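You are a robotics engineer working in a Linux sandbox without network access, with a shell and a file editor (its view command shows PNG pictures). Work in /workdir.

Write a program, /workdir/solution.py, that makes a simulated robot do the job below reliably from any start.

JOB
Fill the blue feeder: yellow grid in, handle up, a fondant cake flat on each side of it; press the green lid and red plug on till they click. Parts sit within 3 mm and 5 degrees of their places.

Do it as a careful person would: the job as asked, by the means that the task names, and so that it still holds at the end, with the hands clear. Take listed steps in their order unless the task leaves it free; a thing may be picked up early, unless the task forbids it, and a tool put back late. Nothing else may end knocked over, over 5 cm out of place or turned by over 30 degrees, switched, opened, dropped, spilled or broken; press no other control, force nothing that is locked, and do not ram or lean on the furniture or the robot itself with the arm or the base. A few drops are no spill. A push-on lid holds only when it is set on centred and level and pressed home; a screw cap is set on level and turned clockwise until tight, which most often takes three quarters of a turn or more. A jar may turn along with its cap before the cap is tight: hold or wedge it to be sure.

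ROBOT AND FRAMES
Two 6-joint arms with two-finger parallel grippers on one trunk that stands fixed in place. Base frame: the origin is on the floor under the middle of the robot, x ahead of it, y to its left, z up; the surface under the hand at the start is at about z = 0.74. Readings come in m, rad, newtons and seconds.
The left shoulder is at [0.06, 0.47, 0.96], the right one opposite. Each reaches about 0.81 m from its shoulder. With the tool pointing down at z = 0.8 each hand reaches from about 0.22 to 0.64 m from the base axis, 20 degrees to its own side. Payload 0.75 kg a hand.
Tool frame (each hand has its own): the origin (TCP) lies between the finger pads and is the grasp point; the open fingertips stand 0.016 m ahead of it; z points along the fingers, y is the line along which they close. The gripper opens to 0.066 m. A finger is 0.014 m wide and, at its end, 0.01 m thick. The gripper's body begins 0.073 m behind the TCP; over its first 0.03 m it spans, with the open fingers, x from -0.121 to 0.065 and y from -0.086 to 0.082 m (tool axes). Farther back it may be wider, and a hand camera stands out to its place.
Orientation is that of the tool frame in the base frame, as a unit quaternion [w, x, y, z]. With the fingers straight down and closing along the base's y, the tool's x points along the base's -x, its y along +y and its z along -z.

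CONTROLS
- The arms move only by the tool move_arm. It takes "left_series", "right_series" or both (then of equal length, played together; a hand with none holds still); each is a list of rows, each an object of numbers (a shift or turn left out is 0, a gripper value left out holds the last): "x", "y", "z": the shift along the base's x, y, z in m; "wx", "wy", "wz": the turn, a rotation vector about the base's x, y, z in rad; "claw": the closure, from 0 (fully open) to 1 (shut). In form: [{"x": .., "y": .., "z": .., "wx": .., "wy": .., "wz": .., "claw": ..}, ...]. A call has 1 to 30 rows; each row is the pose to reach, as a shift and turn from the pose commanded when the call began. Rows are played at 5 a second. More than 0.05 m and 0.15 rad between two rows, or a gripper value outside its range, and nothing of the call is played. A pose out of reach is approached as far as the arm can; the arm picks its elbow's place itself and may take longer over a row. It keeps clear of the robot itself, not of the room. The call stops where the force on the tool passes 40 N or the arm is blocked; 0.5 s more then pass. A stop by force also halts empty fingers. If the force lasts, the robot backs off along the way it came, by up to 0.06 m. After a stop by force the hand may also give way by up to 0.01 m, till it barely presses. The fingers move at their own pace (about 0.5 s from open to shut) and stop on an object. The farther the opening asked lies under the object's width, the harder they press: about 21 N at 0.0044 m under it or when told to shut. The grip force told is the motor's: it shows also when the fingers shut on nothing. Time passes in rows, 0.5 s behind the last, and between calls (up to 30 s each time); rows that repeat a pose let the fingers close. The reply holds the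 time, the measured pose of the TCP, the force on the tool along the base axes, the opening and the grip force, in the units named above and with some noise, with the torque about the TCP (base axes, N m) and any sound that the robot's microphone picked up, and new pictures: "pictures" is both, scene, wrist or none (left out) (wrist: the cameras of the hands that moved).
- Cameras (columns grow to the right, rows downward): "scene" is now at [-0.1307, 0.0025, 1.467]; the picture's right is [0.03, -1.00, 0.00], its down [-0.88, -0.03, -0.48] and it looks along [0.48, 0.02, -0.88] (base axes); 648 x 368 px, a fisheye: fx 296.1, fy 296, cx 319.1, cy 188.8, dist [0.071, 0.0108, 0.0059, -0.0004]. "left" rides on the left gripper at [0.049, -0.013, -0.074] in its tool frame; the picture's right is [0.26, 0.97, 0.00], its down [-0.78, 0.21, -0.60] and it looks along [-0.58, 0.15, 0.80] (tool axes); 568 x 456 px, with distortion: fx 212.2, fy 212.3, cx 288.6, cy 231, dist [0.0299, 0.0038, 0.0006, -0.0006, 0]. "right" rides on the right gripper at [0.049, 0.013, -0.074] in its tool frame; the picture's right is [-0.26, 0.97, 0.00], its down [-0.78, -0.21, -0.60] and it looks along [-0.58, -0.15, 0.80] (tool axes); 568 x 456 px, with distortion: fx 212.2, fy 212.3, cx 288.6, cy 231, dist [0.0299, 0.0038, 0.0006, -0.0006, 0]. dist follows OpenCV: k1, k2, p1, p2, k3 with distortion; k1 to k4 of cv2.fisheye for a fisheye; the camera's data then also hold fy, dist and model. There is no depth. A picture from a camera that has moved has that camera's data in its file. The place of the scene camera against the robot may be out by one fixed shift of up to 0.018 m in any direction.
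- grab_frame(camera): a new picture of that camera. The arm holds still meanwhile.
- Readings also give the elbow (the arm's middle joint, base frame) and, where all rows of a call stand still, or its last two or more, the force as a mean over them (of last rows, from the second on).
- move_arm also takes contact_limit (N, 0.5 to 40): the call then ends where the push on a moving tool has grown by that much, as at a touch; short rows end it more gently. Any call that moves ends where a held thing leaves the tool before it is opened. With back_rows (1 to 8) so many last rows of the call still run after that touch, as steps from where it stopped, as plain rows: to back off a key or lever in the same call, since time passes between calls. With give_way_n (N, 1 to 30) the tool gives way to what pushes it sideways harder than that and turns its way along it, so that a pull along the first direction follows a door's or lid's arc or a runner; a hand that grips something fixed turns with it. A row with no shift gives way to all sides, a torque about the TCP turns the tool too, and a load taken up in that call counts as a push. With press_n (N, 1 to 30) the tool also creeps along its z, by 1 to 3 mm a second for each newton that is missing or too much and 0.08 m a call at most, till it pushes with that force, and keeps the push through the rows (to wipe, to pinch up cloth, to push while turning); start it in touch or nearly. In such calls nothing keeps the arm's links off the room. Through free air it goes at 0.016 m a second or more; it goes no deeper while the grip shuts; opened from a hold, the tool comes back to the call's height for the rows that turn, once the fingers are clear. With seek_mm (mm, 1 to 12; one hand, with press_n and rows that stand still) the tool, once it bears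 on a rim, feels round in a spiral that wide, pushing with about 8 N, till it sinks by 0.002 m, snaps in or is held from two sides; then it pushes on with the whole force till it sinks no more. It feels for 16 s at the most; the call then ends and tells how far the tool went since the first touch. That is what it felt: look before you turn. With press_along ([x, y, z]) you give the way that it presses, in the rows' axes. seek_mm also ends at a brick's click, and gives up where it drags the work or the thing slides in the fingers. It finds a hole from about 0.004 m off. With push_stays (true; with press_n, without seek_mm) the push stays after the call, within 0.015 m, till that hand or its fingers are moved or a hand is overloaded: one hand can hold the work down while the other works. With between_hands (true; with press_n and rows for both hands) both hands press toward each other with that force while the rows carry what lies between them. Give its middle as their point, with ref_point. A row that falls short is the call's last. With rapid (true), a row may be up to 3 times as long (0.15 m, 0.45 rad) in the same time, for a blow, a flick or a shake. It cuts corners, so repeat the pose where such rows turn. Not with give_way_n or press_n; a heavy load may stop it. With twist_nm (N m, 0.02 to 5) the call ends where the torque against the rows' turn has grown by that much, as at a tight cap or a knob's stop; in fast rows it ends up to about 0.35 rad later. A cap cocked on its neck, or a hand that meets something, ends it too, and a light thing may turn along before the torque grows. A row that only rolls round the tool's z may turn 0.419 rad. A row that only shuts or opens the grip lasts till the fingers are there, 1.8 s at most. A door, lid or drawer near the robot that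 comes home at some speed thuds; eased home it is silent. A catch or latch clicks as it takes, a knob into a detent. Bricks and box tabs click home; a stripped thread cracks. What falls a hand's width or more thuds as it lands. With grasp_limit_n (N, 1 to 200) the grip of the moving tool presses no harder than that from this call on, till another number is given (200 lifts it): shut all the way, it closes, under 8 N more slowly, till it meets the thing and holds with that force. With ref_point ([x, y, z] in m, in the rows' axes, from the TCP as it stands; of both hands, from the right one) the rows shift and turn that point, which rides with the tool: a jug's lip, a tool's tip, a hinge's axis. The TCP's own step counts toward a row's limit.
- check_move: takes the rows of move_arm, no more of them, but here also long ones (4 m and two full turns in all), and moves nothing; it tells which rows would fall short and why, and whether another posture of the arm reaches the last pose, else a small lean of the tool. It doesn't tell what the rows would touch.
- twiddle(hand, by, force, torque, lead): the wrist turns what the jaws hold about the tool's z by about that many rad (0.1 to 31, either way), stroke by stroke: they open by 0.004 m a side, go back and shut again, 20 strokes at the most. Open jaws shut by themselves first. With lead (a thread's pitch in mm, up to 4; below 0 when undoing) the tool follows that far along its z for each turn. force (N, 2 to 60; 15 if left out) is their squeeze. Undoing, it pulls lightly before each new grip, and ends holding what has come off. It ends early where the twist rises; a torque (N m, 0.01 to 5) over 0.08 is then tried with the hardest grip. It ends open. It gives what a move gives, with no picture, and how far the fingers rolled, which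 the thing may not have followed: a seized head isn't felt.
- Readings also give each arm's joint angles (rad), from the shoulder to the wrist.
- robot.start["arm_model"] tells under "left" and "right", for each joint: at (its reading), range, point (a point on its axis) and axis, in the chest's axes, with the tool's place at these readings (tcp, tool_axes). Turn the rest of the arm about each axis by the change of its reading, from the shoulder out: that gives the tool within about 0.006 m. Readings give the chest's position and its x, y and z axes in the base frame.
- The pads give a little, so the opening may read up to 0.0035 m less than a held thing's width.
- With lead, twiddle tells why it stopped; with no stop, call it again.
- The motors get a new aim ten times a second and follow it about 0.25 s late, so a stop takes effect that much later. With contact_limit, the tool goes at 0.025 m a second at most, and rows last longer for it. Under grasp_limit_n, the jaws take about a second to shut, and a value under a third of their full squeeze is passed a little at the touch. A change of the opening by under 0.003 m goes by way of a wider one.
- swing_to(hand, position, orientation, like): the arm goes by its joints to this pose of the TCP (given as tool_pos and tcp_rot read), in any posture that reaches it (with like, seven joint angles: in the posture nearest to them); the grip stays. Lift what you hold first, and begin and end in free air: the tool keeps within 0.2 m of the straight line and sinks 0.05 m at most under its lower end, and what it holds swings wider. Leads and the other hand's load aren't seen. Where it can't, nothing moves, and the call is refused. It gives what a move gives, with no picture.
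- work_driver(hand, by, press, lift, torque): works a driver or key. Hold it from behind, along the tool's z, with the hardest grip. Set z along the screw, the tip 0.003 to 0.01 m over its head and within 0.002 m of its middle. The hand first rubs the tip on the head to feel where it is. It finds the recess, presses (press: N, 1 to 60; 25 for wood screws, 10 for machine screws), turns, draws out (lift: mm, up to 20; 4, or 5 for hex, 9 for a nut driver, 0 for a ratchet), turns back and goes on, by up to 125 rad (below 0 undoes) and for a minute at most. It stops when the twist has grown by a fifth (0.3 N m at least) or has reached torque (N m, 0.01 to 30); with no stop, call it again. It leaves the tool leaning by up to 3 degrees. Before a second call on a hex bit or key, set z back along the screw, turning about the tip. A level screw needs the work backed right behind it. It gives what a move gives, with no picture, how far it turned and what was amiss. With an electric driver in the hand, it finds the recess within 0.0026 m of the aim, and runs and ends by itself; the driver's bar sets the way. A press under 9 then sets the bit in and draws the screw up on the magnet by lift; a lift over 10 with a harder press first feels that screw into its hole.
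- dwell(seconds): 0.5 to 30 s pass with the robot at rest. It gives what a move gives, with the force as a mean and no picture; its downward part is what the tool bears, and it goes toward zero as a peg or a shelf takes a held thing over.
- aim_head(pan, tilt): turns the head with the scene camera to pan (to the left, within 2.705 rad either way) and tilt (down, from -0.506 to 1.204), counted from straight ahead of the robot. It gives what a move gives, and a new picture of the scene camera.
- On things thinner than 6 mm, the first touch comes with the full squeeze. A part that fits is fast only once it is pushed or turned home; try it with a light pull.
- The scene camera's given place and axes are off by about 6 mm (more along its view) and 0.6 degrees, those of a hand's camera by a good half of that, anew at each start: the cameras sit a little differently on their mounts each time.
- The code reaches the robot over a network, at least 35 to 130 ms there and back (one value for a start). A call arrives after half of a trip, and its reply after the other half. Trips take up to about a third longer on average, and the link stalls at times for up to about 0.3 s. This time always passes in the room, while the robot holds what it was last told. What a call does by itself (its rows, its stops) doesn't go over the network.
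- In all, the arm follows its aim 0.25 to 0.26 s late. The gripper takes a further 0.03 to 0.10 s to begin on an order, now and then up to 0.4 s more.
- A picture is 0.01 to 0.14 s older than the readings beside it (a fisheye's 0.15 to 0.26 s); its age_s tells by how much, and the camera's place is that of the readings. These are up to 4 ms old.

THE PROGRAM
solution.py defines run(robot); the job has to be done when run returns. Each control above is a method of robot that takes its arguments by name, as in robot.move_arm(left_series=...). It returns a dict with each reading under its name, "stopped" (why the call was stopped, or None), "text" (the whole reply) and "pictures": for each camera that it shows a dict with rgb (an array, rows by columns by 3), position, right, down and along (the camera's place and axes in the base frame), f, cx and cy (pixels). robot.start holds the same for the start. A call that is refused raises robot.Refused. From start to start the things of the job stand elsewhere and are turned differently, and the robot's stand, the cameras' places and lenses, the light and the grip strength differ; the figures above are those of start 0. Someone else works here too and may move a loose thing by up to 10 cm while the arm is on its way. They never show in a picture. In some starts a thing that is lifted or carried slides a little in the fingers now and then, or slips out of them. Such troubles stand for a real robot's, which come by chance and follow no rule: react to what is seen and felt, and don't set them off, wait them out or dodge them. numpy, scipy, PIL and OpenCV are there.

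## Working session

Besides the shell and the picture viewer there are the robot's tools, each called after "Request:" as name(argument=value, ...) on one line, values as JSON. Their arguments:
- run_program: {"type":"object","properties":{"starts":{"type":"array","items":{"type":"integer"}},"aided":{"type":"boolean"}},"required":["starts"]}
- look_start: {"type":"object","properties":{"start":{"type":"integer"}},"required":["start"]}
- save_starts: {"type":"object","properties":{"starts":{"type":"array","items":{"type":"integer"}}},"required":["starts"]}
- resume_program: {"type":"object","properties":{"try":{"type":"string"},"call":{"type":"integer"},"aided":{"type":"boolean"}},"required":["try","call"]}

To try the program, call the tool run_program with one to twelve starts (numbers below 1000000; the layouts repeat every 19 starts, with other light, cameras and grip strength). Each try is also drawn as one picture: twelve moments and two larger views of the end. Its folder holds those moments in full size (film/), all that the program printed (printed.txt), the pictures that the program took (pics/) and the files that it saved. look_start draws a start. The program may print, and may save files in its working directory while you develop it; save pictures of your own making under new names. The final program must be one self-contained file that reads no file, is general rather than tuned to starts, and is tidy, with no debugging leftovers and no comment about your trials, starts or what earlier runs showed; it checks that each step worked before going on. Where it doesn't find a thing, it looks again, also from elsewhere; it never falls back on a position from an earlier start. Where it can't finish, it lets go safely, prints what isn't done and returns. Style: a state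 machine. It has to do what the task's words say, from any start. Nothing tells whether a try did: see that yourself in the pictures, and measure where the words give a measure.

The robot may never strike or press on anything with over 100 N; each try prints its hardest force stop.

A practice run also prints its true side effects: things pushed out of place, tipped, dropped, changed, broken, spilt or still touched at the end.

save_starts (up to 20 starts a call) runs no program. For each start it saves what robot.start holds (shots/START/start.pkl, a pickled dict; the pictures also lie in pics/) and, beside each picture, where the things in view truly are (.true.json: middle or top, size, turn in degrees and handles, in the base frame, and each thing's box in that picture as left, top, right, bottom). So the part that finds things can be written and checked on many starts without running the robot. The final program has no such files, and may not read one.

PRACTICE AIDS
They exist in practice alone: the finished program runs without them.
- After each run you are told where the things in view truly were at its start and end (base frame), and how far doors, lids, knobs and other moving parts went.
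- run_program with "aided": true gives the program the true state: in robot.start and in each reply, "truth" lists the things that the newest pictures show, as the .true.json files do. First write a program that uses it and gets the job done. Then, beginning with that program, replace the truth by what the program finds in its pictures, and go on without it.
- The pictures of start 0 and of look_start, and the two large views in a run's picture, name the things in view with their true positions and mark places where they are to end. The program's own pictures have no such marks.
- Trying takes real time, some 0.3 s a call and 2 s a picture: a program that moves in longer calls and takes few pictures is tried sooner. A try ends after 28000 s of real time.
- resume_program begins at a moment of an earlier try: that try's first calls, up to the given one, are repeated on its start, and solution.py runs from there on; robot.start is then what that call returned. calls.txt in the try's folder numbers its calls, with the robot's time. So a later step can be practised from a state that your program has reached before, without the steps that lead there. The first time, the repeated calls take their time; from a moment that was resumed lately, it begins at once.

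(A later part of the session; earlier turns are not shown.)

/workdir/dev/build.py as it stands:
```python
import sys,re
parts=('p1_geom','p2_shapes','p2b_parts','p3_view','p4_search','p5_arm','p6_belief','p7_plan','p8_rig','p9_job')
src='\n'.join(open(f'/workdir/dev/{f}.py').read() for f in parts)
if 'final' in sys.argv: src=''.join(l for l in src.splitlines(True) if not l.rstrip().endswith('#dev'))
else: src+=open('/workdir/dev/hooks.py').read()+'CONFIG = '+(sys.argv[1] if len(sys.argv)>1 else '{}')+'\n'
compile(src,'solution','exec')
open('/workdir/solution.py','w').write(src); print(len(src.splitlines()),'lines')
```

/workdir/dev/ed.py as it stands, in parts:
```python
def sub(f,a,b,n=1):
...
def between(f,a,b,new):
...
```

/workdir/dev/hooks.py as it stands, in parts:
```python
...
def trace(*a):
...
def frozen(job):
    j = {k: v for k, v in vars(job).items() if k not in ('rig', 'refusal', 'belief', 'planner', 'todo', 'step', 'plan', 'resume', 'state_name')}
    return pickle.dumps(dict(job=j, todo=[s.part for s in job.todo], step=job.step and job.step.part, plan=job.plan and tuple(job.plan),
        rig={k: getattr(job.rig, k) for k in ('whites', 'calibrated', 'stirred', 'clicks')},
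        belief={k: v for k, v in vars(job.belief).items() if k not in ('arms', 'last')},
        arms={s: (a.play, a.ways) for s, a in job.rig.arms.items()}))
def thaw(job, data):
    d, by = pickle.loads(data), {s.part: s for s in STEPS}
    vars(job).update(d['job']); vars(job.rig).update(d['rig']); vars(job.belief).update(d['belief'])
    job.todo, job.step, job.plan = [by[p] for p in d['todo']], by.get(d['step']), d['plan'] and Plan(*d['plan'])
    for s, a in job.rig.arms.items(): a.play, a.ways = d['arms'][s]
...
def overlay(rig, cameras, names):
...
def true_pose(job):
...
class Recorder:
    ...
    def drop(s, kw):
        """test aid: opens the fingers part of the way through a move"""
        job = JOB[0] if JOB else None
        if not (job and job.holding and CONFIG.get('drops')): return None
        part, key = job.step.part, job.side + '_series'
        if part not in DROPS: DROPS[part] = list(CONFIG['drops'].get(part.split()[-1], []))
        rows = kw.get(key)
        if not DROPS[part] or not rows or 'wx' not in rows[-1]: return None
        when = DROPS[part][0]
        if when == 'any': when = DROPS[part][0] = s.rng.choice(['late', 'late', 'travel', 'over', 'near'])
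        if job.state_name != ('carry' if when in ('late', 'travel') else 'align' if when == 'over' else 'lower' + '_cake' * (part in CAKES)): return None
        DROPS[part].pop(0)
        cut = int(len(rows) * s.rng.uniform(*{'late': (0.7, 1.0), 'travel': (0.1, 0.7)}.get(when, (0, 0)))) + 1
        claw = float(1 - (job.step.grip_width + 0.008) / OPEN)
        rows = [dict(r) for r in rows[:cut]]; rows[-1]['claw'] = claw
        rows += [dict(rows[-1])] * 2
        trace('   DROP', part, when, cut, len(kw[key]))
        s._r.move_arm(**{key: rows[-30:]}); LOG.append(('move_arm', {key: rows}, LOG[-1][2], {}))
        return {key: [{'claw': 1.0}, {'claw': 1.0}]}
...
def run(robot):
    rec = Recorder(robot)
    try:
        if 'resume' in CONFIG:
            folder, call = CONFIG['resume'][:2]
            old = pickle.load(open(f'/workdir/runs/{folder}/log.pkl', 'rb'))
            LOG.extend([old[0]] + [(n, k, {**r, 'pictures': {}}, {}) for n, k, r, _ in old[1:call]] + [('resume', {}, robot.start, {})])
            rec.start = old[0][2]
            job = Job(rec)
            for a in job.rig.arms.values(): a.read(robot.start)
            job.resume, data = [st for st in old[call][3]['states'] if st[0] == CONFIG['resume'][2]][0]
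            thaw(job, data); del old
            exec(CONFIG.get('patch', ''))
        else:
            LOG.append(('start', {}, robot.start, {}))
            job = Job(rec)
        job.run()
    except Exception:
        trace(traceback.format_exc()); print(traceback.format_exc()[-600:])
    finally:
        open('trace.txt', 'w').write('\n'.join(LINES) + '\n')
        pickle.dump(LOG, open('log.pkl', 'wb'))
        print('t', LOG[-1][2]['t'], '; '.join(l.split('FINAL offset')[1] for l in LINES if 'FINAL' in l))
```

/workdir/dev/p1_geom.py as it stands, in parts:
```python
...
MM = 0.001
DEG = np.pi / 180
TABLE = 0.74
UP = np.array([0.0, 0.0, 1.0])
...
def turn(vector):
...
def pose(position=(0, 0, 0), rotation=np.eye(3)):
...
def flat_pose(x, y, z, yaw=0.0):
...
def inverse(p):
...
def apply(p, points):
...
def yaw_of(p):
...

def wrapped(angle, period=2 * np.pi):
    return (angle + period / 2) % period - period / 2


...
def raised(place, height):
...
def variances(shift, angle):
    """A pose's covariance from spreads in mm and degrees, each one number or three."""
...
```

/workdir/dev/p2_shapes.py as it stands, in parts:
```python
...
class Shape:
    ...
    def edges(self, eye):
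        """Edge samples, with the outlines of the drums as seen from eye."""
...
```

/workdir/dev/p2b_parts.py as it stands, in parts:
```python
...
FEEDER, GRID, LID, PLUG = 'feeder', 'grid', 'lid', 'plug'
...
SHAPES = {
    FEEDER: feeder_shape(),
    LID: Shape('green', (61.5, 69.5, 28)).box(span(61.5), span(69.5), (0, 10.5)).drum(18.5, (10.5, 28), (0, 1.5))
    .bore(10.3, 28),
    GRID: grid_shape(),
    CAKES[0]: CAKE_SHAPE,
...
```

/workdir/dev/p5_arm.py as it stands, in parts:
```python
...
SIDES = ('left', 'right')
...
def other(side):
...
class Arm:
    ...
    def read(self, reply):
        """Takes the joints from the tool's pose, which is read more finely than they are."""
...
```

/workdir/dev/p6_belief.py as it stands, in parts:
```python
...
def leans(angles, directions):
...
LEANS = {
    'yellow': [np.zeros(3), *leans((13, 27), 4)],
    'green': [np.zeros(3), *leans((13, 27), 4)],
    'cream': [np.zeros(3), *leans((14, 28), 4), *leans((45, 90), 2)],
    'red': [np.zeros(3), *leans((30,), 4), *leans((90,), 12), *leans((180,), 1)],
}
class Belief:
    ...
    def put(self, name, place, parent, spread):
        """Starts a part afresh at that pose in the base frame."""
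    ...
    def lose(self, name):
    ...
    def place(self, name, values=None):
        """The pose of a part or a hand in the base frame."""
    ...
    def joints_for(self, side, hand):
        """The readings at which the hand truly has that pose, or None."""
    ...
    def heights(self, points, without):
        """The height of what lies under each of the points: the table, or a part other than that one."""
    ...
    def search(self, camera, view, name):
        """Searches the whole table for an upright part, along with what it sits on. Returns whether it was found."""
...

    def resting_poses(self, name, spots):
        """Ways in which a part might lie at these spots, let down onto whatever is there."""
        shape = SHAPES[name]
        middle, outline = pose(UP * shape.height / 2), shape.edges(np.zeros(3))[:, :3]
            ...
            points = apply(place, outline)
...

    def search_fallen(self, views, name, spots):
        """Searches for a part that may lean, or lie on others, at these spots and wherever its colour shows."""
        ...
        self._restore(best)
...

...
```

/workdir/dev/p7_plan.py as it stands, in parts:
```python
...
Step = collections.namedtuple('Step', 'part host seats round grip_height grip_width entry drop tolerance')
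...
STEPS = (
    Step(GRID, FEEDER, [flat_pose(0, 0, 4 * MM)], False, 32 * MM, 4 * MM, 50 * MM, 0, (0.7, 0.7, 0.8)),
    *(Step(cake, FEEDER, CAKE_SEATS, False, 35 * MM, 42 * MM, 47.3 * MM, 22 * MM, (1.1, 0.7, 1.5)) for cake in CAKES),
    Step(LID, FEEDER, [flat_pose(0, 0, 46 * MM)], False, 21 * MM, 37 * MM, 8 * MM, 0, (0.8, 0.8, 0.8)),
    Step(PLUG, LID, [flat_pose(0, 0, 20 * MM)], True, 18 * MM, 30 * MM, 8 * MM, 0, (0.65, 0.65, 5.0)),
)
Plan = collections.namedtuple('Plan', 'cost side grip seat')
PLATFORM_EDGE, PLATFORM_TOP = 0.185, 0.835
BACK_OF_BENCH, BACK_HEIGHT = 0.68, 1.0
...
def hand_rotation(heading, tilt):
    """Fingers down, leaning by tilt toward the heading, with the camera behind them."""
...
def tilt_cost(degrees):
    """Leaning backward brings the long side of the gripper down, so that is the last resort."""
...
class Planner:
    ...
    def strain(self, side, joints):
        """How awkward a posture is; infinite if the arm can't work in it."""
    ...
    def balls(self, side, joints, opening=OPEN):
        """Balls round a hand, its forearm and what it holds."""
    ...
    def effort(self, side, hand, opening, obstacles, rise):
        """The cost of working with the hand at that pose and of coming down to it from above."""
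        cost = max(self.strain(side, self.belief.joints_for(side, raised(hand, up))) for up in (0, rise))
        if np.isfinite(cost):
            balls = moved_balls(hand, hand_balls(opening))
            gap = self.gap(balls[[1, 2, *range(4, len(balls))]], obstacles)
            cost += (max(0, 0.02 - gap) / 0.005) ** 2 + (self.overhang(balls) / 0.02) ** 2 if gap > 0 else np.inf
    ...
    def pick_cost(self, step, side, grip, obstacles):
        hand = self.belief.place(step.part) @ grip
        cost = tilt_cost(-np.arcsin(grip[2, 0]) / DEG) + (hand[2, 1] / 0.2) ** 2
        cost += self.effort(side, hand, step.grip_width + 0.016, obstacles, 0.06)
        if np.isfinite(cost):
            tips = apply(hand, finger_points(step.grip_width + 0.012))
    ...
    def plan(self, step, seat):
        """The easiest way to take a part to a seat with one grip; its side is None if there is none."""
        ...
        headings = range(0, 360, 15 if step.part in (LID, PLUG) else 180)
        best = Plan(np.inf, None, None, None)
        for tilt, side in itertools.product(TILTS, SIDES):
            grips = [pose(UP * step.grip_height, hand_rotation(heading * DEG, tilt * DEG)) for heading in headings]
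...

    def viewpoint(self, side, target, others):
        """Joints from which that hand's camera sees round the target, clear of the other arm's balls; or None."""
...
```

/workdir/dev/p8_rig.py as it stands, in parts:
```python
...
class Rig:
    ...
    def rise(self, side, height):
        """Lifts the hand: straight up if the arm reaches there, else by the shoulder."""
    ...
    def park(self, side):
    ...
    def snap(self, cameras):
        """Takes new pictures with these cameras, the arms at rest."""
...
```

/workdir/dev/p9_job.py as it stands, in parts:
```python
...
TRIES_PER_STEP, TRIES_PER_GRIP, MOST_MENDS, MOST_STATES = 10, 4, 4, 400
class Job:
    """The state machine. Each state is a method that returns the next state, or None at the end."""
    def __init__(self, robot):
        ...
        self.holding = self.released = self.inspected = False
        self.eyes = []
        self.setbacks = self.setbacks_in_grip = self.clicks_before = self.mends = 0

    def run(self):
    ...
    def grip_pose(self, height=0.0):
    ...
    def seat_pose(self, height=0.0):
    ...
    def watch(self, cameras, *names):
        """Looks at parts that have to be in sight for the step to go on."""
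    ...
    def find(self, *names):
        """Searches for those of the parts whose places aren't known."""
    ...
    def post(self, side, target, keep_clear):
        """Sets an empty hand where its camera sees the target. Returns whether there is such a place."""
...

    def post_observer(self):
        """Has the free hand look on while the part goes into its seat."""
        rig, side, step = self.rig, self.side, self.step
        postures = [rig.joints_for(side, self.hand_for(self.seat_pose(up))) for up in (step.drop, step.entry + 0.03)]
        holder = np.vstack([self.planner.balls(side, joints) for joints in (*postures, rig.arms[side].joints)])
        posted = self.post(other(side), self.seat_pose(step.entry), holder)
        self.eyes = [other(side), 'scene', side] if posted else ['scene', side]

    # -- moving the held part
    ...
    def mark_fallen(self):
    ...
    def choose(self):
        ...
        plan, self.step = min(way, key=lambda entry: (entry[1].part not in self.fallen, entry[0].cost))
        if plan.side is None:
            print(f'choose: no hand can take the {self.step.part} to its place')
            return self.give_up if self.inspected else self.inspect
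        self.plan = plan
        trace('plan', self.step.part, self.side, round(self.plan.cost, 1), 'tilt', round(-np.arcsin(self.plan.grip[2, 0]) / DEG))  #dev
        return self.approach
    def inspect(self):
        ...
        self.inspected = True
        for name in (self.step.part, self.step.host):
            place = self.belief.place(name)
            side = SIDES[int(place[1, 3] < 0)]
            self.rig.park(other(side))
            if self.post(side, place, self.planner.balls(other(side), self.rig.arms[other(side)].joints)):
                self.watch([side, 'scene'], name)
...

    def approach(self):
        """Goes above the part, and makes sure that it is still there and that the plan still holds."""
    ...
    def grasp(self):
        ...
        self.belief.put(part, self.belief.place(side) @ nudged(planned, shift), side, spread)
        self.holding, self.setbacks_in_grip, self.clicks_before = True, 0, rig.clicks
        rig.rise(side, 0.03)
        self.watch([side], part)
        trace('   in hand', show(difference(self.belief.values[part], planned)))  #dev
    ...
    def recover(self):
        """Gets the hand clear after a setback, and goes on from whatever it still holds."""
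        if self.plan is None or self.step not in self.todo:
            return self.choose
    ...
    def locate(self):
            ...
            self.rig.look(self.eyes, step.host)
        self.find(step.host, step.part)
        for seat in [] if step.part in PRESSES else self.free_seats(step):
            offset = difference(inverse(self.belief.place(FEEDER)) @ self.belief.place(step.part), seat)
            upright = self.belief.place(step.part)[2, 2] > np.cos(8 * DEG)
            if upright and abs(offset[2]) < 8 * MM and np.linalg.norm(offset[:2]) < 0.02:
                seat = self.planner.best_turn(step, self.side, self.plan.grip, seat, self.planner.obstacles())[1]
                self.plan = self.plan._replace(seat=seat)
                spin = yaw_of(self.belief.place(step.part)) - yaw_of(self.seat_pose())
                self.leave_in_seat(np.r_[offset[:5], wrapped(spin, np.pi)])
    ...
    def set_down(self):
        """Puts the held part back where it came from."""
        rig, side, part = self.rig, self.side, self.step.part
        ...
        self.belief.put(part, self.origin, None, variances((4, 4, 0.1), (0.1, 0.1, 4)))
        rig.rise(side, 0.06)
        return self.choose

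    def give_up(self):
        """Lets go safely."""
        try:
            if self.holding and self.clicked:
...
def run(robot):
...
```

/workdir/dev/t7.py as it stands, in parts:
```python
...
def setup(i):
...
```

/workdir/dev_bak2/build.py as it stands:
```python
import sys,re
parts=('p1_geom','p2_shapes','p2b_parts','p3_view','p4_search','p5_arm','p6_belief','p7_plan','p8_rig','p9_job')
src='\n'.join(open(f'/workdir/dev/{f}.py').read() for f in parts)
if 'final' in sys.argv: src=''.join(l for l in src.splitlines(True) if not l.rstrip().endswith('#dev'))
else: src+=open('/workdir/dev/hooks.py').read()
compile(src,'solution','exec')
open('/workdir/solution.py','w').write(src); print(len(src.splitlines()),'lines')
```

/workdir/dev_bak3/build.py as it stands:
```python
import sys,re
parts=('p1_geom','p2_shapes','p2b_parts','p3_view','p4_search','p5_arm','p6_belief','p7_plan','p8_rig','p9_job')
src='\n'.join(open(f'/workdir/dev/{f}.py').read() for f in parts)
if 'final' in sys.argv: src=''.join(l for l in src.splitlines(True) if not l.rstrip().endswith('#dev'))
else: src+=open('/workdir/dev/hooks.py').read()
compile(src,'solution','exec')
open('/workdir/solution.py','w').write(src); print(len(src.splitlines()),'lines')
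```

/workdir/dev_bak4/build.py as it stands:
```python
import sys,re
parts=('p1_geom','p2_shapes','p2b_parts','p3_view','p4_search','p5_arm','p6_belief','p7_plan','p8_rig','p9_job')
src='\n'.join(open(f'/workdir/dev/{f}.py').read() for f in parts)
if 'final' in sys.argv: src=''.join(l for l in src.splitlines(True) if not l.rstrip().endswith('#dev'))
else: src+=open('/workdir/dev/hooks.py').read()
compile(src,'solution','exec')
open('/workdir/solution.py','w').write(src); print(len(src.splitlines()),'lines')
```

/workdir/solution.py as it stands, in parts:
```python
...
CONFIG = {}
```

```bash
cd /workdir; cp -r dev dev_bak5; cat dev/t7.py; cat dev/lib.py; cat dev/ed.py; cat dev/rp.py; cat dev/ov.py; ls shots | head -50 | tr '\n' ' '
```

```text
exec(open('/workdir/dev/lib.py').read())
def setup(i):
    s=pickle.load(open(f'shots/{i}/start.pkl','rb'))
    arms={h:Arm(h,s) for h in SIDES}; B=Belief(arms)
    T={(t['name'],tuple(t['centre'])):t for c in('scene','left','right') for t in json.load(open(f'shots/{i}/pics/000_{c}.true.json'))['things'] if t['name'] in TN}
    cakes=list(CAKES)
    for t in T.values():
        n=TN[t['name']]; n=cakes.pop(0) if n=='cake' else n
        B.put(n,flat_pose(*t['centre'][:2],TABLE,t['yaw']*DEG),None,variances(1,1))
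    return B,Planner(B)
if __name__=='__main__':
  for i in map(int,sys.argv[1:]):
    B,P=setup(i); out=f'{i}: '; t0=time.time(); taken=[]
    for st in STEPS:
        seats=[s for s in st.seats if not any(np.allclose(s[:3,3],t) for t in taken)]
        p=min((P.plan(st,s) for s in seats),key=lambda p:p.cost)
        if p.side is None: out+=f'| {st.part[:4]} NONE '; B.put(st.part,B.place(st.host)@seats[0],st.host,variances(1,1)); taken.append(seats[0][:3,3]); continue
        taken.append(p.seat[:3,3])
        hand=B.place(st.host)@p.seat@p.grip
        others=np.vstack([P.balls(p.side,B.joints_for(p.side,raised(hand,u))) for u in (st.drop,st.entry+.03)])
        o=SIDES[p.side=='left']; tg=raised(B.place(st.host)@p.seat,st.entry)
        q=P.viewpoint(o,tg,others)
        if q is None: v='NOVIEW'
        else:
            d=(B.hand_at(o,q)@B.mounts[o])[:3,3]-tg[:3,3]; v=f'v{np.linalg.norm(d):.2f}/{np.arcsin(unit(d)[2])/DEG:.0f}/{np.arctan2(d[1],d[0])/DEG:.0f}'
        out+=f'| {st.part[:4]} {p.side[0]} c{p.cost:.0f} t{np.arcsin(p.grip[2,0])/DEG:.0f} {v} '
        B.put(st.part,B.place(st.host)@p.seat,st.host,variances(1,1))
    print(out,'%.1fs'%(time.time()-t0))
import sys,pickle,json,time,glob
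for f in ('p1_geom','p2_shapes','p2b_parts','p3_view','p4_search','p5_arm','p6_belief','p7_plan'): exec(compile(open(f'/workdir/dev/{f}.py').read(),f,'exec'))
sys.path.insert(0,"/workdir/dev"); from mont import *
np.set_printoptions(precision=2,suppress=True,linewidth=200)
TN={'fondant feeder':FEEDER,'bee grid':GRID,'feeder lid':LID,'vent plug':PLUG,'fondant cake':'cake'}
def draw(view,bodies,s=2,g=.8):
    im=cv2.resize((255*(view.rgb/255)**g).astype(np.uint8),None,fx=s,fy=s,interpolation=cv2.INTER_CUBIC)
    for i in range(len(bodies)):
        try: pts,px,n,k=expected_edges(view,bodies,i)
        except Exception: continue
        for p,kk in zip(px,k): cv2.circle(im,tuple(np.round(((p+.5)*s-.5)*8).astype(int)),7,[(255,0,255),(0,255,0),(0,255,255),(255,0,0)][kk],-1,cv2.LINE_AA,3)
    return im
def restore(log,i,j=None):
    """belief as after look i (arms read from call j)"""
    arms={h:Arm(h,log[0][2]) for h in SIDES}; B=Belief(arms)
    for a in arms.values(): a.read(log[i if j is None else j][2])
    B.values,B.parents,B.mounts,B.cov=pickle.loads(log[i][3]['belief'])
    return B
def show(d): return '[' + ' '.join('%.1f' % v for v in np.r_[d[:3] / MM, d[3:] / DEG]) + ']'
def sub(f,a,b,n=1):
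    p=f'/workdir/dev/{f}.py'; s=open(p).read(); assert s.count(a)>=1,(f,a); assert n==0 or s.count(a)==n,(f,a,s.count(a)); open(p,'w').write(s.replace(a,b))
def between(f,a,b,new):
    p=f'/workdir/dev/{f}.py'; s=open(p).read(); i=s.index(a); j=len(s) if b is None else s.index(b,i); open(p,'w').write(s[:i]+new+s[j:])
exec(open('/workdir/dev/lib.py').read())
# replays the looks of the stretches in which a part is held over its host; prints estimate minus truth in the host's axes
NOTES=[]
def note(camera,name,s,surprise): NOTES.append(f'{camera[0]}{camera[-1]*(camera[-1]==chr(33))}:{name[:4]} ' + (f'{s.support:.2f}/{s.edges}/{surprise:.0f}' if s else '-'))
exec(os.environ.get('PATCH','')) if (os:=__import__('os')) else 0
E={}
for run in [a for a in sys.argv[1:] if a[0]!='-']:
  log=pickle.load(open(f'runs/{run}/log.pkl','rb')); B=None; last=None
  for i,(name,kw,rep,ex) in enumerate(log):
    if B is not None:
        for side,arm in B.arms.items():
            q=arm.joints; arm.read(rep); B.doubt_arm(side,DRIFT*np.sqrt(np.abs(arm.joints-q).max()))
            if kw.get(side+'_series') and not kw.get('pictures'): stirred.add(side)
    if 'belief' not in ex: continue
    names=ex['names']; parents=pickle.loads(ex['belief'])[1]
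    if B is not None and len(names)==2 and parents[names[0]] in SIDES and B.parents[names[0]] in SIDES:
        part,host=names; side=parents[part]
        B.loosen('scene',variances(.1,.01))
        for s in SIDES: B.doubt_arm(s,BACKLASH*(1 if s in stirred else .15))
        if part not in CAKES and (inverse(B.place(host))@B.place(part))[2,3]<{GRID:.05,LID:.053,PLUG:.027}[part]:
            B.loosen(B.root(host),variances((1.5,1.5,0),(0,0,1))); B.loosen(part,variances(.5,1))
        stirred=set(); t0=time.time()
        B.observe({c:View(rep['pictures'][c],whites.get(c)) for c in (other(side),'scene',side) if c in rep['pictures']},names)
        T=rep.get('truth') or []
        hs=[t for t in T if TN.get(t['name'])==host]; ps=[t for t in T if TN.get(t['name'],'-') in part]
        def rel(P): 
            return (inverse(P[host])@P[part]@pose(UP*{GRID:.0225,LID:.014,PLUG:.0115}.get(part,.019)))[:3,3]
        new=rel({n:B.place(n) for n in names}); old=rel(ex['places']); txt=''
        if hs and ps:
            h=hs[0]; mine=yaw_of(B.place(host)); yaw=mine+wrapped(h['yaw']*DEG-mine,np.pi)*(host==FEEDER)
            tr=min((turn(-UP*yaw)@(np.array(p['centre'])-h['centre']) for p in ps),key=lambda o:np.hypot(*(o-new)[:2]))
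            E.setdefault(part[-4:],[]).append(np.r_[(new-tr)[:2],(old-tr)[:2]]*1e3); txt=f'new {E[part[-4:]][-1][:2]} old {E[part[-4:]][-1][2:]}'
        if '-v' in sys.argv: print(i,txt,'  '.join(NOTES),'%.1fs'%(time.time()-t0))
        NOTES.clear()
    else:
        B=restore(log,i); B.lost=ex['lost']; stirred=set()
        whites={c:View(p).white for c,p in log[0][2]['pictures'].items()}
for k,e in E.items(): e=np.array(e); print(k,len(e),'rms new/old',np.sqrt((e**2).mean(0)),'mean',e.mean(0),'max',np.abs(e).max(0))
exec(open('/workdir/dev/lib.py').read())
# usage: ov.py run calls(comma) [cams] [crop px] [scale]
log=pickle.load(open(f'runs/{sys.argv[1]}/log.pkl','rb'))
cams=sys.argv[3] if len(sys.argv)>3 else 'lrs'
ims=[]
for i in map(int,sys.argv[2].split(',')):
    name,kw,rep,ex=log[i]
    for c,p in (rep.get('pictures') or {}).items():
        if c[0] not in cams: continue
        v=View(p); b=ex.get('bodies',{}).get(c,[]); bodies=[(SHAPES[n],q) for n,q in b]
        s=4 if c=='scene' else 1.5
        if 'raw' in sys.argv: bodies=[]
        im=draw(v,bodies,s)
        pts=[v.project(q[:3,3]) for n,q in b if n==ex['names'][0]]
        cx,cy=(pts[0]*s if pts else np.array(im.shape[1::-1])/2)
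        W,H=620,520
        x0=int(np.clip(cx-W/2,0,im.shape[1]-W)); y0=int(np.clip(cy-H/2,0,im.shape[0]-H))
        ims.append(lab(im[y0:y0+H,x0:x0+W],f'{i}{c}'))
montage(ims,'my/a.png',3)
0 1 10 11 12 13 14 15 16 17 18 2 3 4 5 6 7 8 9 
```

```bash
cd /workdir; cat > /tmp/e.py <<'EOF'
exec(open('/workdir/dev/ed.py').read())
sub('p7_plan',"Plan = collections.namedtuple('Plan', 'cost side grip seat')\n",
"""RIGHTING = Step(PLUG, None, [], True, 12 * MM, 30 * MM, 10 * MM, 0, None)  # of a plug that has fallen over
Plan = collections.namedtuple('Plan', 'cost side grip seat')
NO_PLAN = Plan(np.inf, None, None, None)
""")
sub('p7_plan',"""        cost = max(self.strain(side, self.belief.joints_for(side, raised(hand, up))) for up in (0, rise))
        if np.isfinite(cost):
""","""        cost = max(self.strain(side, self.belief.joints_for(side, raised(hand, up))) for up in (0, rise))
        cost += tilt_cost(-np.arcsin(hand[2, 0]) / DEG) / 2
        if np.isfinite(cost):
""")
sub('p7_plan',"""        cost = tilt_cost(-np.arcsin(grip[2, 0]) / DEG) + (hand[2, 1] / 0.2) ** 2
        cost += self.effort(side, hand, step.grip_width + 0.016, obstacles, 0.06)
""","""        if hand[2, 2] > -0.4 or abs(hand[2, 1]) > 0.55:
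            return np.inf
        cost = (hand[2, 1] / 0.2) ** 2 + self.effort(side, hand, step.grip_width + 0.016, obstacles, 0.06)
""")
sub('p7_plan',"        best = Plan(np.inf, None, None, None)\n","        best = NO_PLAN\n")
sub('p7_plan',"    def viewpoint(self, side, target, others):",'''    def righting(self, spots):
        """The easiest way to set the plug, which has fallen over, down at one of the spots and nearer to upright."""
        obstacles, best = self.obstacles([PLUG]), NO_PLAN
        steepest = min(lean_of(self.belief.place(PLUG)) - 30 * DEG, 113 * DEG)
        grips = [pose(UP * RIGHTING.grip_height, hand_rotation(heading * DEG, tilt * DEG))
                 for heading in range(0, 360, 15) for tilt in range(-180, 180, 5)]
        for side in SIDES:
            picks = [(self.pick_cost(RIGHTING, side, grip, obstacles), grip) for grip in grips]
            picks = [(cost, grip) for cost, grip in picks if cost < best.cost]
            for tilt in range(-35, 55, 5) if picks else ():
                hands = [pose((*spot[:2, 3], TABLE + 15 * MM), hand_rotation(heading * DEG, tilt * DEG))
                         for spot in spots for heading in range(0, 360, 30)]
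                efforts = [self.effort(side, hand, RIGHTING.grip_width, obstacles, 0.04) for hand in hands]
                for cost, grip in picks:
                    rest = hands[np.argmin(efforts)] @ inverse(grip)
                    cost += min(efforts) + lean_of(rest) / DEG
                    if lean_of(rest) < steepest and cost < best.cost:
                        best = Plan(cost, side, grip, rest)
        return best

    def viewpoint(self, side, target, others):''')
sub('p1_geom',"def wrapped(",'''def lean_of(p):
    return np.arccos(np.clip(p[2, 2], -1, 1))


def wrapped(''')
EOF
python3 /tmp/e.py
cat > dev/t14.py <<'EOF'
exec(open('/workdir/dev/t7.py').read().split("if __name__")[0])
rng=np.random.default_rng(int(sys.argv[1]))
def rest(B,xy,lean,yaw):
    p=flat_pose(*xy,0,yaw)@pose(rotation=turn([0,lean*DEG,0]))@pose(-UP*.012)
    pts=apply(p,SHAPES[PLUG].edges(np.zeros(3))[:,:3]); return raised(p,(B.heights(pts,PLUG)-pts[:,2]).max())
for i in map(int,sys.argv[2:]):
    B,P=setup(i); spots=[B.place(s.part) for s in STEPS]
    for st,k in zip(STEPS[:4],(0,0,1,0)): B.put(st.part,B.place(st.host)@st.seats[k],st.host,variances(1,1))
    st=STEPS[4]
    for lean0 in (180,90,53):
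        while 1:
            u=rng.uniform(0,1.3); xy=(1-u)*spots[4][:2,3]+u*B.place(FEEDER)[:2,3]+rng.normal(size=2)*.04
            q=np.abs(apply(inverse(B.place(FEEDER)),[*xy,0])[:2])
            if (q>np.array([.058,.066])+.018).any(): break
        B.put(PLUG,rest(B,xy,lean0,rng.uniform(0,6.28)),None,variances(1,1)); out=f'{i} {xy} gap {(q-[.058,.066]).max()*1e3:.0f} {lean0}: '; t0=time.time()
        for k in range(4):
            d=P.plan(st,st.seats[0]); lean=lean_of(B.place(PLUG))/DEG
            r=P.righting(spots) if lean>35 else NO_PLAN
            out+=f' direct {d.cost:.0f}'
            if d.cost<r.cost+20 or r.side is None: break
            L=lean_of(r.seat)/DEG; h=r.seat@r.grip; pk=B.place(PLUG)@r.grip
            out+=f' right {r.side[0]} c{r.cost-L:.0f} t{-np.arcsin(pk[2,0])/DEG:.0f}->{-np.arcsin(h[2,0])/DEG:.0f} L{L:.0f} |'
            B.put(PLUG,rest(B,r.seat[:2,3],0 if L<32 else 53 if L<67 else 90,np.arctan2(r.seat[1,2],r.seat[0,2])),None,variances(1,1))
        print(out,'%.0fs'%(time.time()-t0),flush=True)
EOF
(python3 dev/t14.py 0 0 1 2 3 4 5 > /tmp/a.txt & python3 dev/t14.py 1 6 7 8 10 15 18 > /tmp/b.txt; wait); cat /tmp/a.txt /tmp/b.txt
```

```text
0 [ 0.33 -0.18] gap 187 180:  direct inf right r c11 t55->-25 L100 | direct 41 7s
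0 [ 0.34 -0.01] gap 19 90:  direct 20 4s
0 [ 0.41 -0.22] gap 218 53:  direct 6 3s
1 [ 0.47 -0.03] gap 24 180:  direct inf right r c12 t55->-25 L100 | direct inf right r c12 t-20->50 L20 | direct 7 5s
1 [ 0.43 -0.05] gap 51 90:  direct 24 2s
1 [ 0.4 -0.1] gap 106 53:  direct 6 4s
2 [0.54 0.1 ] gap 40 180:  direct inf right l c12 t55->-25 L100 | direct inf right l c9 t-10->50 L30 | direct 4 4s
2 [ 0.61 -0.07] gap 43 90:  direct inf 0s
2 [ 0.59 -0.16] gap 101 53:  direct 17 1s
3 [ 0.49 -0.27] gap 104 180:  direct inf right r c12 t55->-25 L100 | direct 40 6s
3 [ 0.42 -0.22] gap 57 90:  direct inf right r c11 t-5->50 L35 | direct 4 5s
3 [ 0.5  -0.36] gap 187 53:  direct 4 3s
4 [ 0.49 -0.24] gap 195 180:  direct inf right r c12 t55->-25 L100 | direct inf right r c9 t-10->50 L30 | direct 1 5s
4 [ 0.47 -0.18] gap 130 90:  direct 14 2s
4 [ 0.37 -0.12] gap 76 53:  direct 5 2s
5 [ 0.58 -0.12] gap 57 180:  direct inf right r c12 t55->-25 L100 | direct 15 4s
5 [ 0.64 -0.09] gap 104 90:  direct inf 0s
5 [ 0.49 -0.09] gap 38 53:  direct 13 1s
6 [0.44 0.18] gap 31 180:  direct inf right l c12 t55->-25 L100 | direct 39 6s
6 [ 0.38 -0.01] gap 53 90:  direct 15 3s
6 [0.34 0.02] gap 37 53:  direct 13 3s
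7 [ 0.43 -0.02] gap 57 180:  direct inf right r c12 t55->-25 L100 | direct 15 8s
7 [ 0.42 -0.08] gap 120 90:  direct 15 3s
7 [0.34 0.09] gap 35 53:  direct 4 4s
8 [ 0.58 -0.04] gap 32 180:  direct inf right r c15 t55->-25 L100 | direct inf right r c10 t-10->50 L30 | direct 9 4s
8 [ 0.56 -0.04] gap 33 90:  direct inf right r c21 t-10->50 L30 | direct 9 2s
8 [0.5  0.14] gap 31 53:  direct 31 1s
10 [ 0.29 -0.03] gap 42 180:  direct inf right r c12 t55->-25 L100 | direct inf right r c19 t-0->50 L40 | direct 11 10s
10 [ 0.19 -0.08] gap 86 90:  direct inf 1s
10 [ 0.24 -0.11] gap 118 53:  direct 17 4s
15 [ 0.38 -0.3 ] gap 138 180:  direct inf right r c11 t55->-25 L100 | direct 40 5s
15 [ 0.28 -0.22] gap 79 90:  direct inf right r c8 t20->-25 L45 | direct 8 5s
15 [ 0.39 -0.27] gap 114 53:  direct 4 3s
18 [ 0.49 -0.16] gap 141 180:  direct inf right r c12 t55->-25 L100 | direct 16 5s
18 [ 0.47 -0.07] gap 51 90:  direct 43 3s
18 [ 0.58 -0.08] gap 61 53:  direct 13 0s
```

```bash
cd /workdir; cat > /tmp/e.py <<'EOF'
exec(open('/workdir/dev/ed.py').read())
sub('p7_plan',"RIGHTING = Step(PLUG, None, [], True, 12 * MM, 30 * MM, 10 * MM, 0, None)  # of a plug that has fallen over",
 "RIGHTING = STEPS[-1]._replace(grip_height=12 * MM)  # a plug that has fallen over is turned and set on the table")
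sub('p7_plan',"""                    cost += min(efforts) + lean_of(rest) / DEG
                    if lean_of(rest) < steepest and cost < best.cost:
                        best = Plan(cost, side, grip, rest)
        return best
""","""                    cost += min(efforts) + lean_of(rest) / (2 * DEG)
                    if lean_of(rest) < steepest and cost < best.cost:
                        seat = inverse(self.belief.place(RIGHTING.host)) @ self.belief.let_down(PLUG, rest)
                        best = Plan(cost, side, grip, seat)
        return best
""")
sub('p6_belief',"*leans((90,), 12)","*leans((53, 90), 12)")
between('p6_belief',"    def resting_poses(","    def search_fallen(",'''    def let_down(self, name, place):
        """The pose, shifted up or down till the part just touches whatever is under it."""
        points = apply(place, SHAPES[name].edges(np.zeros(3))[:, :3])
        return raised(place, (self.heights(points, name) - points[:, 2]).max())

    def resting_poses(self, name, spots):
        """Ways in which a part might lie at these spots."""
        middle = pose(UP * SHAPES[name].height / 2)
        for spot, lean in itertools.product(spots, LEANS[SHAPES[name].colour]):
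            place = flat_pose(*spot[:3, 3], yaw_of(spot)) @ middle @ pose(rotation=turn(lean)) @ inverse(middle)
            yield self.let_down(name, place)

''')
sub('p9_job',"        self.eyes = []\n","        self.eyes, self.vacated = [], []\n")
sub('p9_job',"""        if plan.side is None:
            print(f'choose: no hand""","""        if self.step.part == PLUG and lean_of(self.belief.place(PLUG)) > 35 * DEG and self.setbacks < TRIES_PER_STEP:
            righting = self.planner.righting(self.vacated)
            if righting.cost < plan.cost:
                plan, self.step, self.setbacks = righting, RIGHTING, self.setbacks + 1
        if plan.side is None:
            print(f'choose: no hand""")
sub('p9_job',"round(-np.arcsin(self.plan.grip[2, 0]) / DEG))  #dev","round(-np.arcsin(self.grip_pose()[2, 0]) / DEG), 'righting' * (self.step is RIGHTING), round(lean_of(self.seat_pose()) / DEG))  #dev")
between('p9_job',"        for name in (self.step.part, self.step.host):\n            place","    def approach(","""        for name in (self.step.part, self.step.host):
            self.watch(self.go_near(name), name)
        return self.choose

""")
sub('p9_job',"    def post_observer(self):",'''    def go_near(self, name):
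        """Has the nearer hand look at a part. Returns the cameras that should see it."""
        place = self.belief.place(name)
        side = SIDES[int(place[1, 3] < 0)]
        self.rig.park(other(side))
        posted = self.post(side, place, self.planner.balls(other(side), self.rig.arms[other(side)].joints))
        return [side] * posted + ['scene']

    def post_observer(self):''')
sub('p9_job',"""        self.holding, self.setbacks_in_grip, self.clicks_before = True, 0, rig.clicks
""","""        self.holding, self.setbacks_in_grip, self.clicks_before = True, 0, rig.clicks
        self.vacated += [self.origin] * (part not in self.fallen)
""")
sub('p9_job',"""        rig, side, step = self.rig, self.side, self.step
        self.find(step.host)
""","""        rig, side, step = self.rig, self.side, self.step
        if step is RIGHTING:
            self.origin = self.seat_pose()
            return self.set_down
        self.find(step.host)
""")
sub('p9_job',"if self.plan is None or self.step not in self.todo:","if self.plan is None or self.step.part in self.seats:")
sub('p9_job',"""        self.find(step.host, step.part)
        for seat in""","""        self.find(step.host, step.part)
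        if step.part == PLUG:
            cameras = self.go_near(PLUG)
            self.belief.lose(PLUG)
            self.search(self.rig.snap(cameras), PLUG)
            overlay(self.rig, cameras, [PLUG])  #dev
            trace('   searched near', true_pose(self))  #dev
        for seat in""")
sub('p9_job','''        """Puts the held part back where it came from."""''','''        """Puts the held part back on the table."""''')
sub('p9_job',"""        rig.rise(side, 0.06)
        return self.choose
""","""        rig.rise(side, 0.06)
        if part not in self.fallen:
            return self.choose
        self.mark_fallen()
        return self.locate
""")
sub('hooks',"step=job.step and job.step.part,","step=job.step and ('righting' if job.step is RIGHTING else job.step.part),")
sub('hooks',"{s.part: s for s in STEPS}","{**{s.part: s for s in STEPS}, 'righting': RIGHTING}")
EOF
python3 /tmp/e.py; grep -n "DROP plug" -A14 runs/021_start41/trace.txt | cut -c1-220; grep -n "DROP plug" -A14 runs/021_start43/trace.txt | cut -c1-220;  grep -n "DROP plug" -A10 runs/021_start44/trace.txt | cut -c1-220
```

```text
193:232    DROP plug travel 9 25
194-234 TROUBLE dropped for the test
195-234 == recover plug
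196-235 == locate plug
197-237    see l:lid 0.96/283/1  s:lid 0.83/157/2  r:lid 0.93/103/3
198-238    see plug[406.9 -257.2 -6.0 0.9 0.8 -2.9]1.02  plug[407.3 -257.6 24.2 -179.1 -0.0 1.1]1.55  plug[407.1 -258.2 24.2 -179.3 -0.0 1.3]1.55  plug[407.6 -264.5 -4.1 -29.4 -0.7 9.1]0.87  plug[399.6 -258.4 -1.2 0.5 31
199-238    searched ['left', 'right', 'scene'] missing [] EST [ 407. -258.  753.] tilt 179 TRUE [(398, -262, 751, 180)]
200-238 == choose plug
201-238 == inspect plug
202-243    see r:plug 0.94/108/1  s:plug 0.93/66/0
203-245    see r:lid 0.94/291/4  s:lid 0.81/155/1
204-245 == choose plug
205-245 == give_up plug
197:239    DROP plug late 12 14
198-241 TROUBLE dropped for the test
199-241 == recover plug
200-241 == locate plug
201-243    see l:lid 0.98/321/1  s:lid 0.96/147/1  r:lid 0.81/184/1
202-244    see plug[623.9 -111.8 23.7 -179.7 -2.4 1.8]1.50  plug[624.4 -113.4 23.0 -179.7 -0.3 1.0]1.48  plug[631.2 -111.8 -1.5 1.6 -30.8 0.2]1.04  plug[610.7 -111.9 10.2 1.6 92.4 -1.6]1.00  plug[612.6 -107.1 8.9 47.7 76
203-244    searched ['left', 'right', 'scene'] missing [] EST [ 624. -112.  752.] tilt 179 TRUE [(615, -121, 751, 180)]
204-244 == choose plug
205-244 == inspect plug
206-248    see r:plug 0.94/110/2  s:plug 0.93/69/0
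207-252    see l:lid 0.87/304/1  s:lid 0.96/169/1
208-252 == choose plug
209-252 == give_up plug
171:197    DROP plug over 1 3
172-199 TROUBLE dropped for the test
173-199 == recover plug
174-200 == locate plug
175-202    see l:lid 0.95/313/1  s:lid 0.72/132/1  r:lid 0.80/179/1
176-203    see 
177-203    searched ['left', 'right', 'scene'] missing ['plug'] EST [395. 106. 837.] tilt 2 TRUE [(383, -16, 755, 90)]
178-207    see plug[378.1 1.1 15.8 81.9 -44.0 2.4]0.45  plug[365.9 -10.8 4.7 -0.1 32.2 0.0]0.48  plug[383.3 -17.6 16.3 -47.1 -79.1 -1.3]0.48  plug[360.0 -10.8 15.0 0.5 87.4 -0.6]0.44  plug[371.5 -11.0 0.0 -0.0 0.0 0.0]0.
179-207    searched ['scene'] missing [] EST [372. -11. 754.] tilt 32 TRUE [(383, -16, 755, 90)]
180-207 == choose plug
181-207 plan plug right 7.3 tilt 30
```

```bash
cd /workdir; cat > /tmp/e.py <<'EOF'
exec(open('/workdir/dev/ed.py').read())
sub('hooks',"            job = Job(rec)\n        job.run()","            job = Job(rec)\n            job.todo = [s for s in STEPS if s.part in CONFIG.get('todo', SHAPES)]\n        job.run()")
sub('hooks',"        if not (job and job.holding and CONFIG.get('drops')): return None","        if not (job and job.holding and CONFIG.get('drops')) or job.step is RIGHTING: return None")
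EOF
python3 /tmp/e.py; python3 dev/build.py "{'drops':{'plug':['travel','late','travel']},'seed':1,'todo':['lid','plug']}"
```

```text
1970 lines
```

Request:
run_program(starts=[41,43,44,66], aided=true)

```text
start 41: the program ran to its end; ended at 800 s after 322 calls; force stops 1, the hardest at 40 N; side effects: none; picture: runs/023_start41/film.png
truly, at the start (base frame, m): fondant feeder middle [0.383, -0.11, 0.767], turned -90.0 degrees; bee grid middle [0.432, 0.067, 0.762], turned 0.0 degrees; fondant cake middle [0.394, 0.173, 0.759], turned 2.0 degrees; fondant cake middle [0.4, 0.311, 0.759], turned -171.0 degrees; feeder lid middle [0.382, -0.25, 0.754], turned -93.0 degrees; vent plug middle [0.46, -0.363, 0.751], turned -169.0 degrees; marker pen middle [0.58, -0.02, 0.749], turned -82.0 degrees; silicone spatula middle [0.61, 0.21, 0.746], turned -86.0 degrees
truly, at the end (base frame, m): fondant feeder middle [0.383, -0.112, 0.767], turned -89.0 degrees; bee grid middle [0.432, 0.067, 0.762], turned 0.0 degrees; fondant cake middle [0.394, 0.173, 0.759], turned 2.0 degrees; fondant cake middle [0.4, 0.311, 0.759], turned -171.0 degrees; feeder lid middle [0.383, -0.112, 0.8], turned 91.0 degrees; vent plug middle [0.383, -0.112, 0.817], turned 148.0 degrees; kitchen scale tare button middle [0.314, -0.54, 0.759], slid to -0.0 (shut 0.0, open 0.002); kitchen scale middle [0.39, -0.485, 0.749], turned -90.0 degrees; wire bow middle [0.598, 0.55, 0.75], turned -90.0 degrees
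truly, parts that move: kitchen scale tare button slides from 0 (shut) to 2 (open) mm: -0 at the start, -0 to -0 on the way, -0 at the end; opened carton front flap turns from 0 (shut) to 150 (open) degrees: -0 at the start, -0 to -0 on the way, -0 at the end; opened carton left flap turns from 0 (shut) to 150 (open) degrees: -0 at the start, -0 to -0 on the way, -0 at the end
carry: dropped for the test
carry: dropped for the test
carry: dropped for the test
The feeder is filled and shut.
t 800.2  lid [-0.1 -0.4 0.5 0.1 0.0 0.5] TRUE 0.0 0.0 z800 yaw0 feeder [384, -111, 767];  plug [-0.1 0.1 -0.9 -0.2 0.0 0.0] TRUE 0.0 0.0 z817 yaw57 feeder [383, -112, 800]

start 43: the program ran to its end; ended at 996 s after 302 calls; force stops 0; side effects: feeder plug on the floor; picture: runs/023_start43/film.png
truly, at the start (base frame, m): fondant feeder middle [0.478, 0.01, 0.767], turned -98.0 degrees; bee grid middle [0.492, 0.149, 0.762], turned -90.0 degrees; fondant cake middle [0.557, 0.332, 0.759], turned 92.0 degrees; fondant cake middle [0.458, 0.385, 0.759], turned 77.0 degrees; feeder lid middle [0.447, -0.153, 0.754], turned -92.0 degrees; vent plug middle [0.588, -0.132, 0.751], turned 100.0 degrees; silicone spatula middle [0.66, 0.31, 0.746], turned -86.0 degrees; marker pen middle [0.63, 0.08, 0.749], turned -82.0 degrees
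truly, at the end (base frame, m): fondant feeder middle [0.478, 0.01, 0.767], turned -98.0 degrees; bee grid middle [0.492, 0.149, 0.762], turned -90.0 degrees; fondant cake middle [0.557, 0.332, 0.759], turned 92.0 degrees; fondant cake middle [0.458, 0.385, 0.759], turned 77.0 degrees; feeder lid middle [0.478, 0.01, 0.8], turned -98.0 degrees; vent plug middle [0.113, 0.307, 0.014], turned -136.0 degrees; kitchen scale tare button middle [0.364, -0.44, 0.759], slid to -0.0 (shut 0.0, open 0.002); kitchen scale middle [0.44, -0.385, 0.749], turned -90.0 degrees; wire bow middle [0.648, 0.65, 0.75], turned -90.0 degrees
truly, parts that move: kitchen scale tare button slides from 0 (shut) to 2 (open) mm: -0 at the start, -0 to -0 on the way, -0 at the end; opened carton front flap turns from 0 (shut) to 150 (open) degrees: -0 at the start, -0 to -0 on the way, -0 at the end; opened carton left flap turns from 0 (shut) to 150 (open) degrees: -0 at the start, -0 to -0 on the way, -0 at the end; opened carton right flap turns from 0 (shut) to 150 (open) degrees: -0 at the start, -0 to -0 on the way, -0 at the end
grasp: stopped in row 6 (right hand): the held thing left the tool; the commanded pose is now the measured one
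carry: dropped for the test
carry: dropped for the test
locate: the plug is nowhere to be seen
locate: the plug is nowhere to be seen
locate: the plug is nowhere to be seen
locate: the plug is nowhere to be seen
locate: the plug is nowhere to be seen
locate: the plug is nowhere to be seen
locate: the plug is nowhere to be seen
locate: the plug is nowhere to be seen
Not done: the plug is not in its place
t 996.1  lid [0.6 0.1 0.8 -0.2 -0.3 0.3] TRUE 0.0 0.0 z800 yaw0 feeder [478, 10, 767]

start 44: the program ran to its end; ended at 559 s after 217 calls; force stops 0; side effects: none; picture: runs/023_start44/film.png
truly, at the start (base frame, m): fondant feeder middle [0.391, 0.103, 0.767], turned -104.0 degrees; bee grid middle [0.381, 0.271, 0.762], turned -90.0 degrees; fondant cake middle [0.414, 0.38, 0.759], turned -171.0 degrees; fondant cake middle [0.522, 0.236, 0.759], turned -88.0 degrees; feeder lid middle [0.426, -0.051, 0.754], turned -88.0 degrees; vent plug middle [0.33, -0.16, 0.751], turned -42.0 degrees; kitchen scale middle [0.39, -0.285, 0.749], turned -90.0 degrees; silicone spatula middle [0.61, 0.41, 0.746], turned -86.0 degrees; marker pen middle [0.58, 0.18, 0.749], turned -82.0 degrees; kitchen scale tare button middle [0.314, -0.34, 0.759], slid to -0.0 (shut 0.0, open 0.002); top wax paper sheet middle [0.664, -0.143, 0.741]; middle wax paper sheet middle [0.663, -0.145, 0.741]; bottom wax paper sheet middle [0.662, -0.147, 0.74]
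truly, at the end (base frame, m): fondant feeder middle [0.395, 0.105, 0.767], turned -105.0 degrees; bee grid middle [0.381, 0.271, 0.762], turned -90.0 degrees; fondant cake middle [0.414, 0.38, 0.759], turned -171.0 degrees; fondant cake middle [0.522, 0.236, 0.759], turned -88.0 degrees; feeder lid middle [0.395, 0.105, 0.8], turned -105.0 degrees; vent plug middle [0.341, -0.118, 0.754], turned 15.0 degrees; kitchen scale tare button middle [0.314, -0.34, 0.759], slid to -0.0 (shut 0.0, open 0.002); kitchen scale middle [0.39, -0.285, 0.749], turned -90.0 degrees; wire bow middle [0.598, 0.75, 0.75], turned -90.0 degrees; silicone spatula middle [0.61, 0.41, 0.746], turned -86.0 degrees
truly, parts that move: kitchen scale tare button slides from 0 (shut) to 2 (open) mm: -0 at the start, -0 to -0 on the way, -0 at the end; opened carton front flap turns from 0 (shut) to 150 (open) degrees: -0 at the start, -0 to -0 on the way, -0 at the end; opened carton left flap turns from 0 (shut) to 150 (open) degrees: -0 at the start, -0 to -0 on the way, -0 at the end
carry: dropped for the test
carry: dropped for the test
carry: dropped for the test
Not done: the plug is not in its place
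t 559.2  lid [0.0 -0.1 0.5 -0.3 -0.3 -0.4] TRUE 0.0 0.0 z800 yaw0 feeder [395, 105, 767]

start 66: the program ran to its end; ended at 1062 s after 443 calls; force stops 0; side effects: none; picture: runs/023_start66/film.png
truly, at the start (base frame, m): fondant feeder middle [0.481, 0.046, 0.767], turned -85.0 degrees; bee grid middle [0.491, 0.2, 0.762], turned -88.0 degrees; fondant cake middle [0.399, 0.346, 0.759], turned 6.0 degrees; fondant cake middle [0.531, 0.35, 0.759], turned -3.0 degrees; feeder lid middle [0.412, -0.105, 0.754], turned -89.0 degrees; vent plug middle [0.536, -0.134, 0.751], turned -158.0 degrees; kitchen scale middle [0.44, -0.335, 0.749], turned -90.0 degrees; kitchen scale tare button middle [0.364, -0.39, 0.759], slid to -0.0 (shut 0.0, open 0.002); marker pen middle [0.63, 0.13, 0.749], turned -82.0 degrees; silicone spatula middle [0.66, 0.36, 0.746], turned -86.0 degrees; bottom wax paper sheet middle [0.712, -0.197, 0.74]; middle wax paper sheet middle [0.713, -0.195, 0.741]; top wax paper sheet middle [0.714, -0.193, 0.741]
truly, at the end (base frame, m): fondant feeder middle [0.479, 0.044, 0.767], turned -87.0 degrees; bee grid middle [0.491, 0.2, 0.762], turned -88.0 degrees; fondant cake middle [0.399, 0.346, 0.759], turned 6.0 degrees; fondant cake middle [0.531, 0.35, 0.759], turned -3.0 degrees; feeder lid middle [0.479, 0.044, 0.8], turned 93.0 degrees; vent plug middle [0.479, 0.044, 0.817], turned 60.0 degrees; kitchen scale tare button middle [0.364, -0.39, 0.759], slid to -0.0 (shut 0.0, open 0.002); kitchen scale middle [0.44, -0.335, 0.749], turned -90.0 degrees; wire bow middle [0.648, 0.7, 0.75], turned -90.0 degrees; silicone spatula middle [0.66, 0.36, 0.746], turned -86.0 degrees
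truly, parts that move: kitchen scale tare button slides from 0 (shut) to 2 (open) mm: -0 at the start, -0 to -0 on the way, -0 at the end; opened carton front flap turns from 0 (shut) to 150 (open) degrees: -0 at the start, -0 to -0 on the way, -0 at the end; opened carton left flap turns from 0 (shut) to 150 (open) degrees: -0 at the start, -0 to -0 on the way, -0 at the end
reach: the lid isn't where it was
carry: stopped in row 13 (left hand): the held thing left the tool; the commanded pose is now the measured one
carry: the lid hasn't come above its place
carry: the lid hasn't come above its place
align: a pose is out of reach of the right hand
carry: dropped for the test
choose: no hand can take the plug to its place
carry: dropped for the test
carry: dropped for the test
The feeder is filled and shut.
t 1061.9  lid [-0.3 0.1 0.4 0.2 -0.0 -0.1] TRUE 0.0 0.0 z800 yaw0 feeder [480, 44, 767];  plug [-0.3 0.2 -1.0 -0.2 0.1 0.0] TRUE 0.0 0.0 z817 yaw-34 feeder [479, 44, 800]
```

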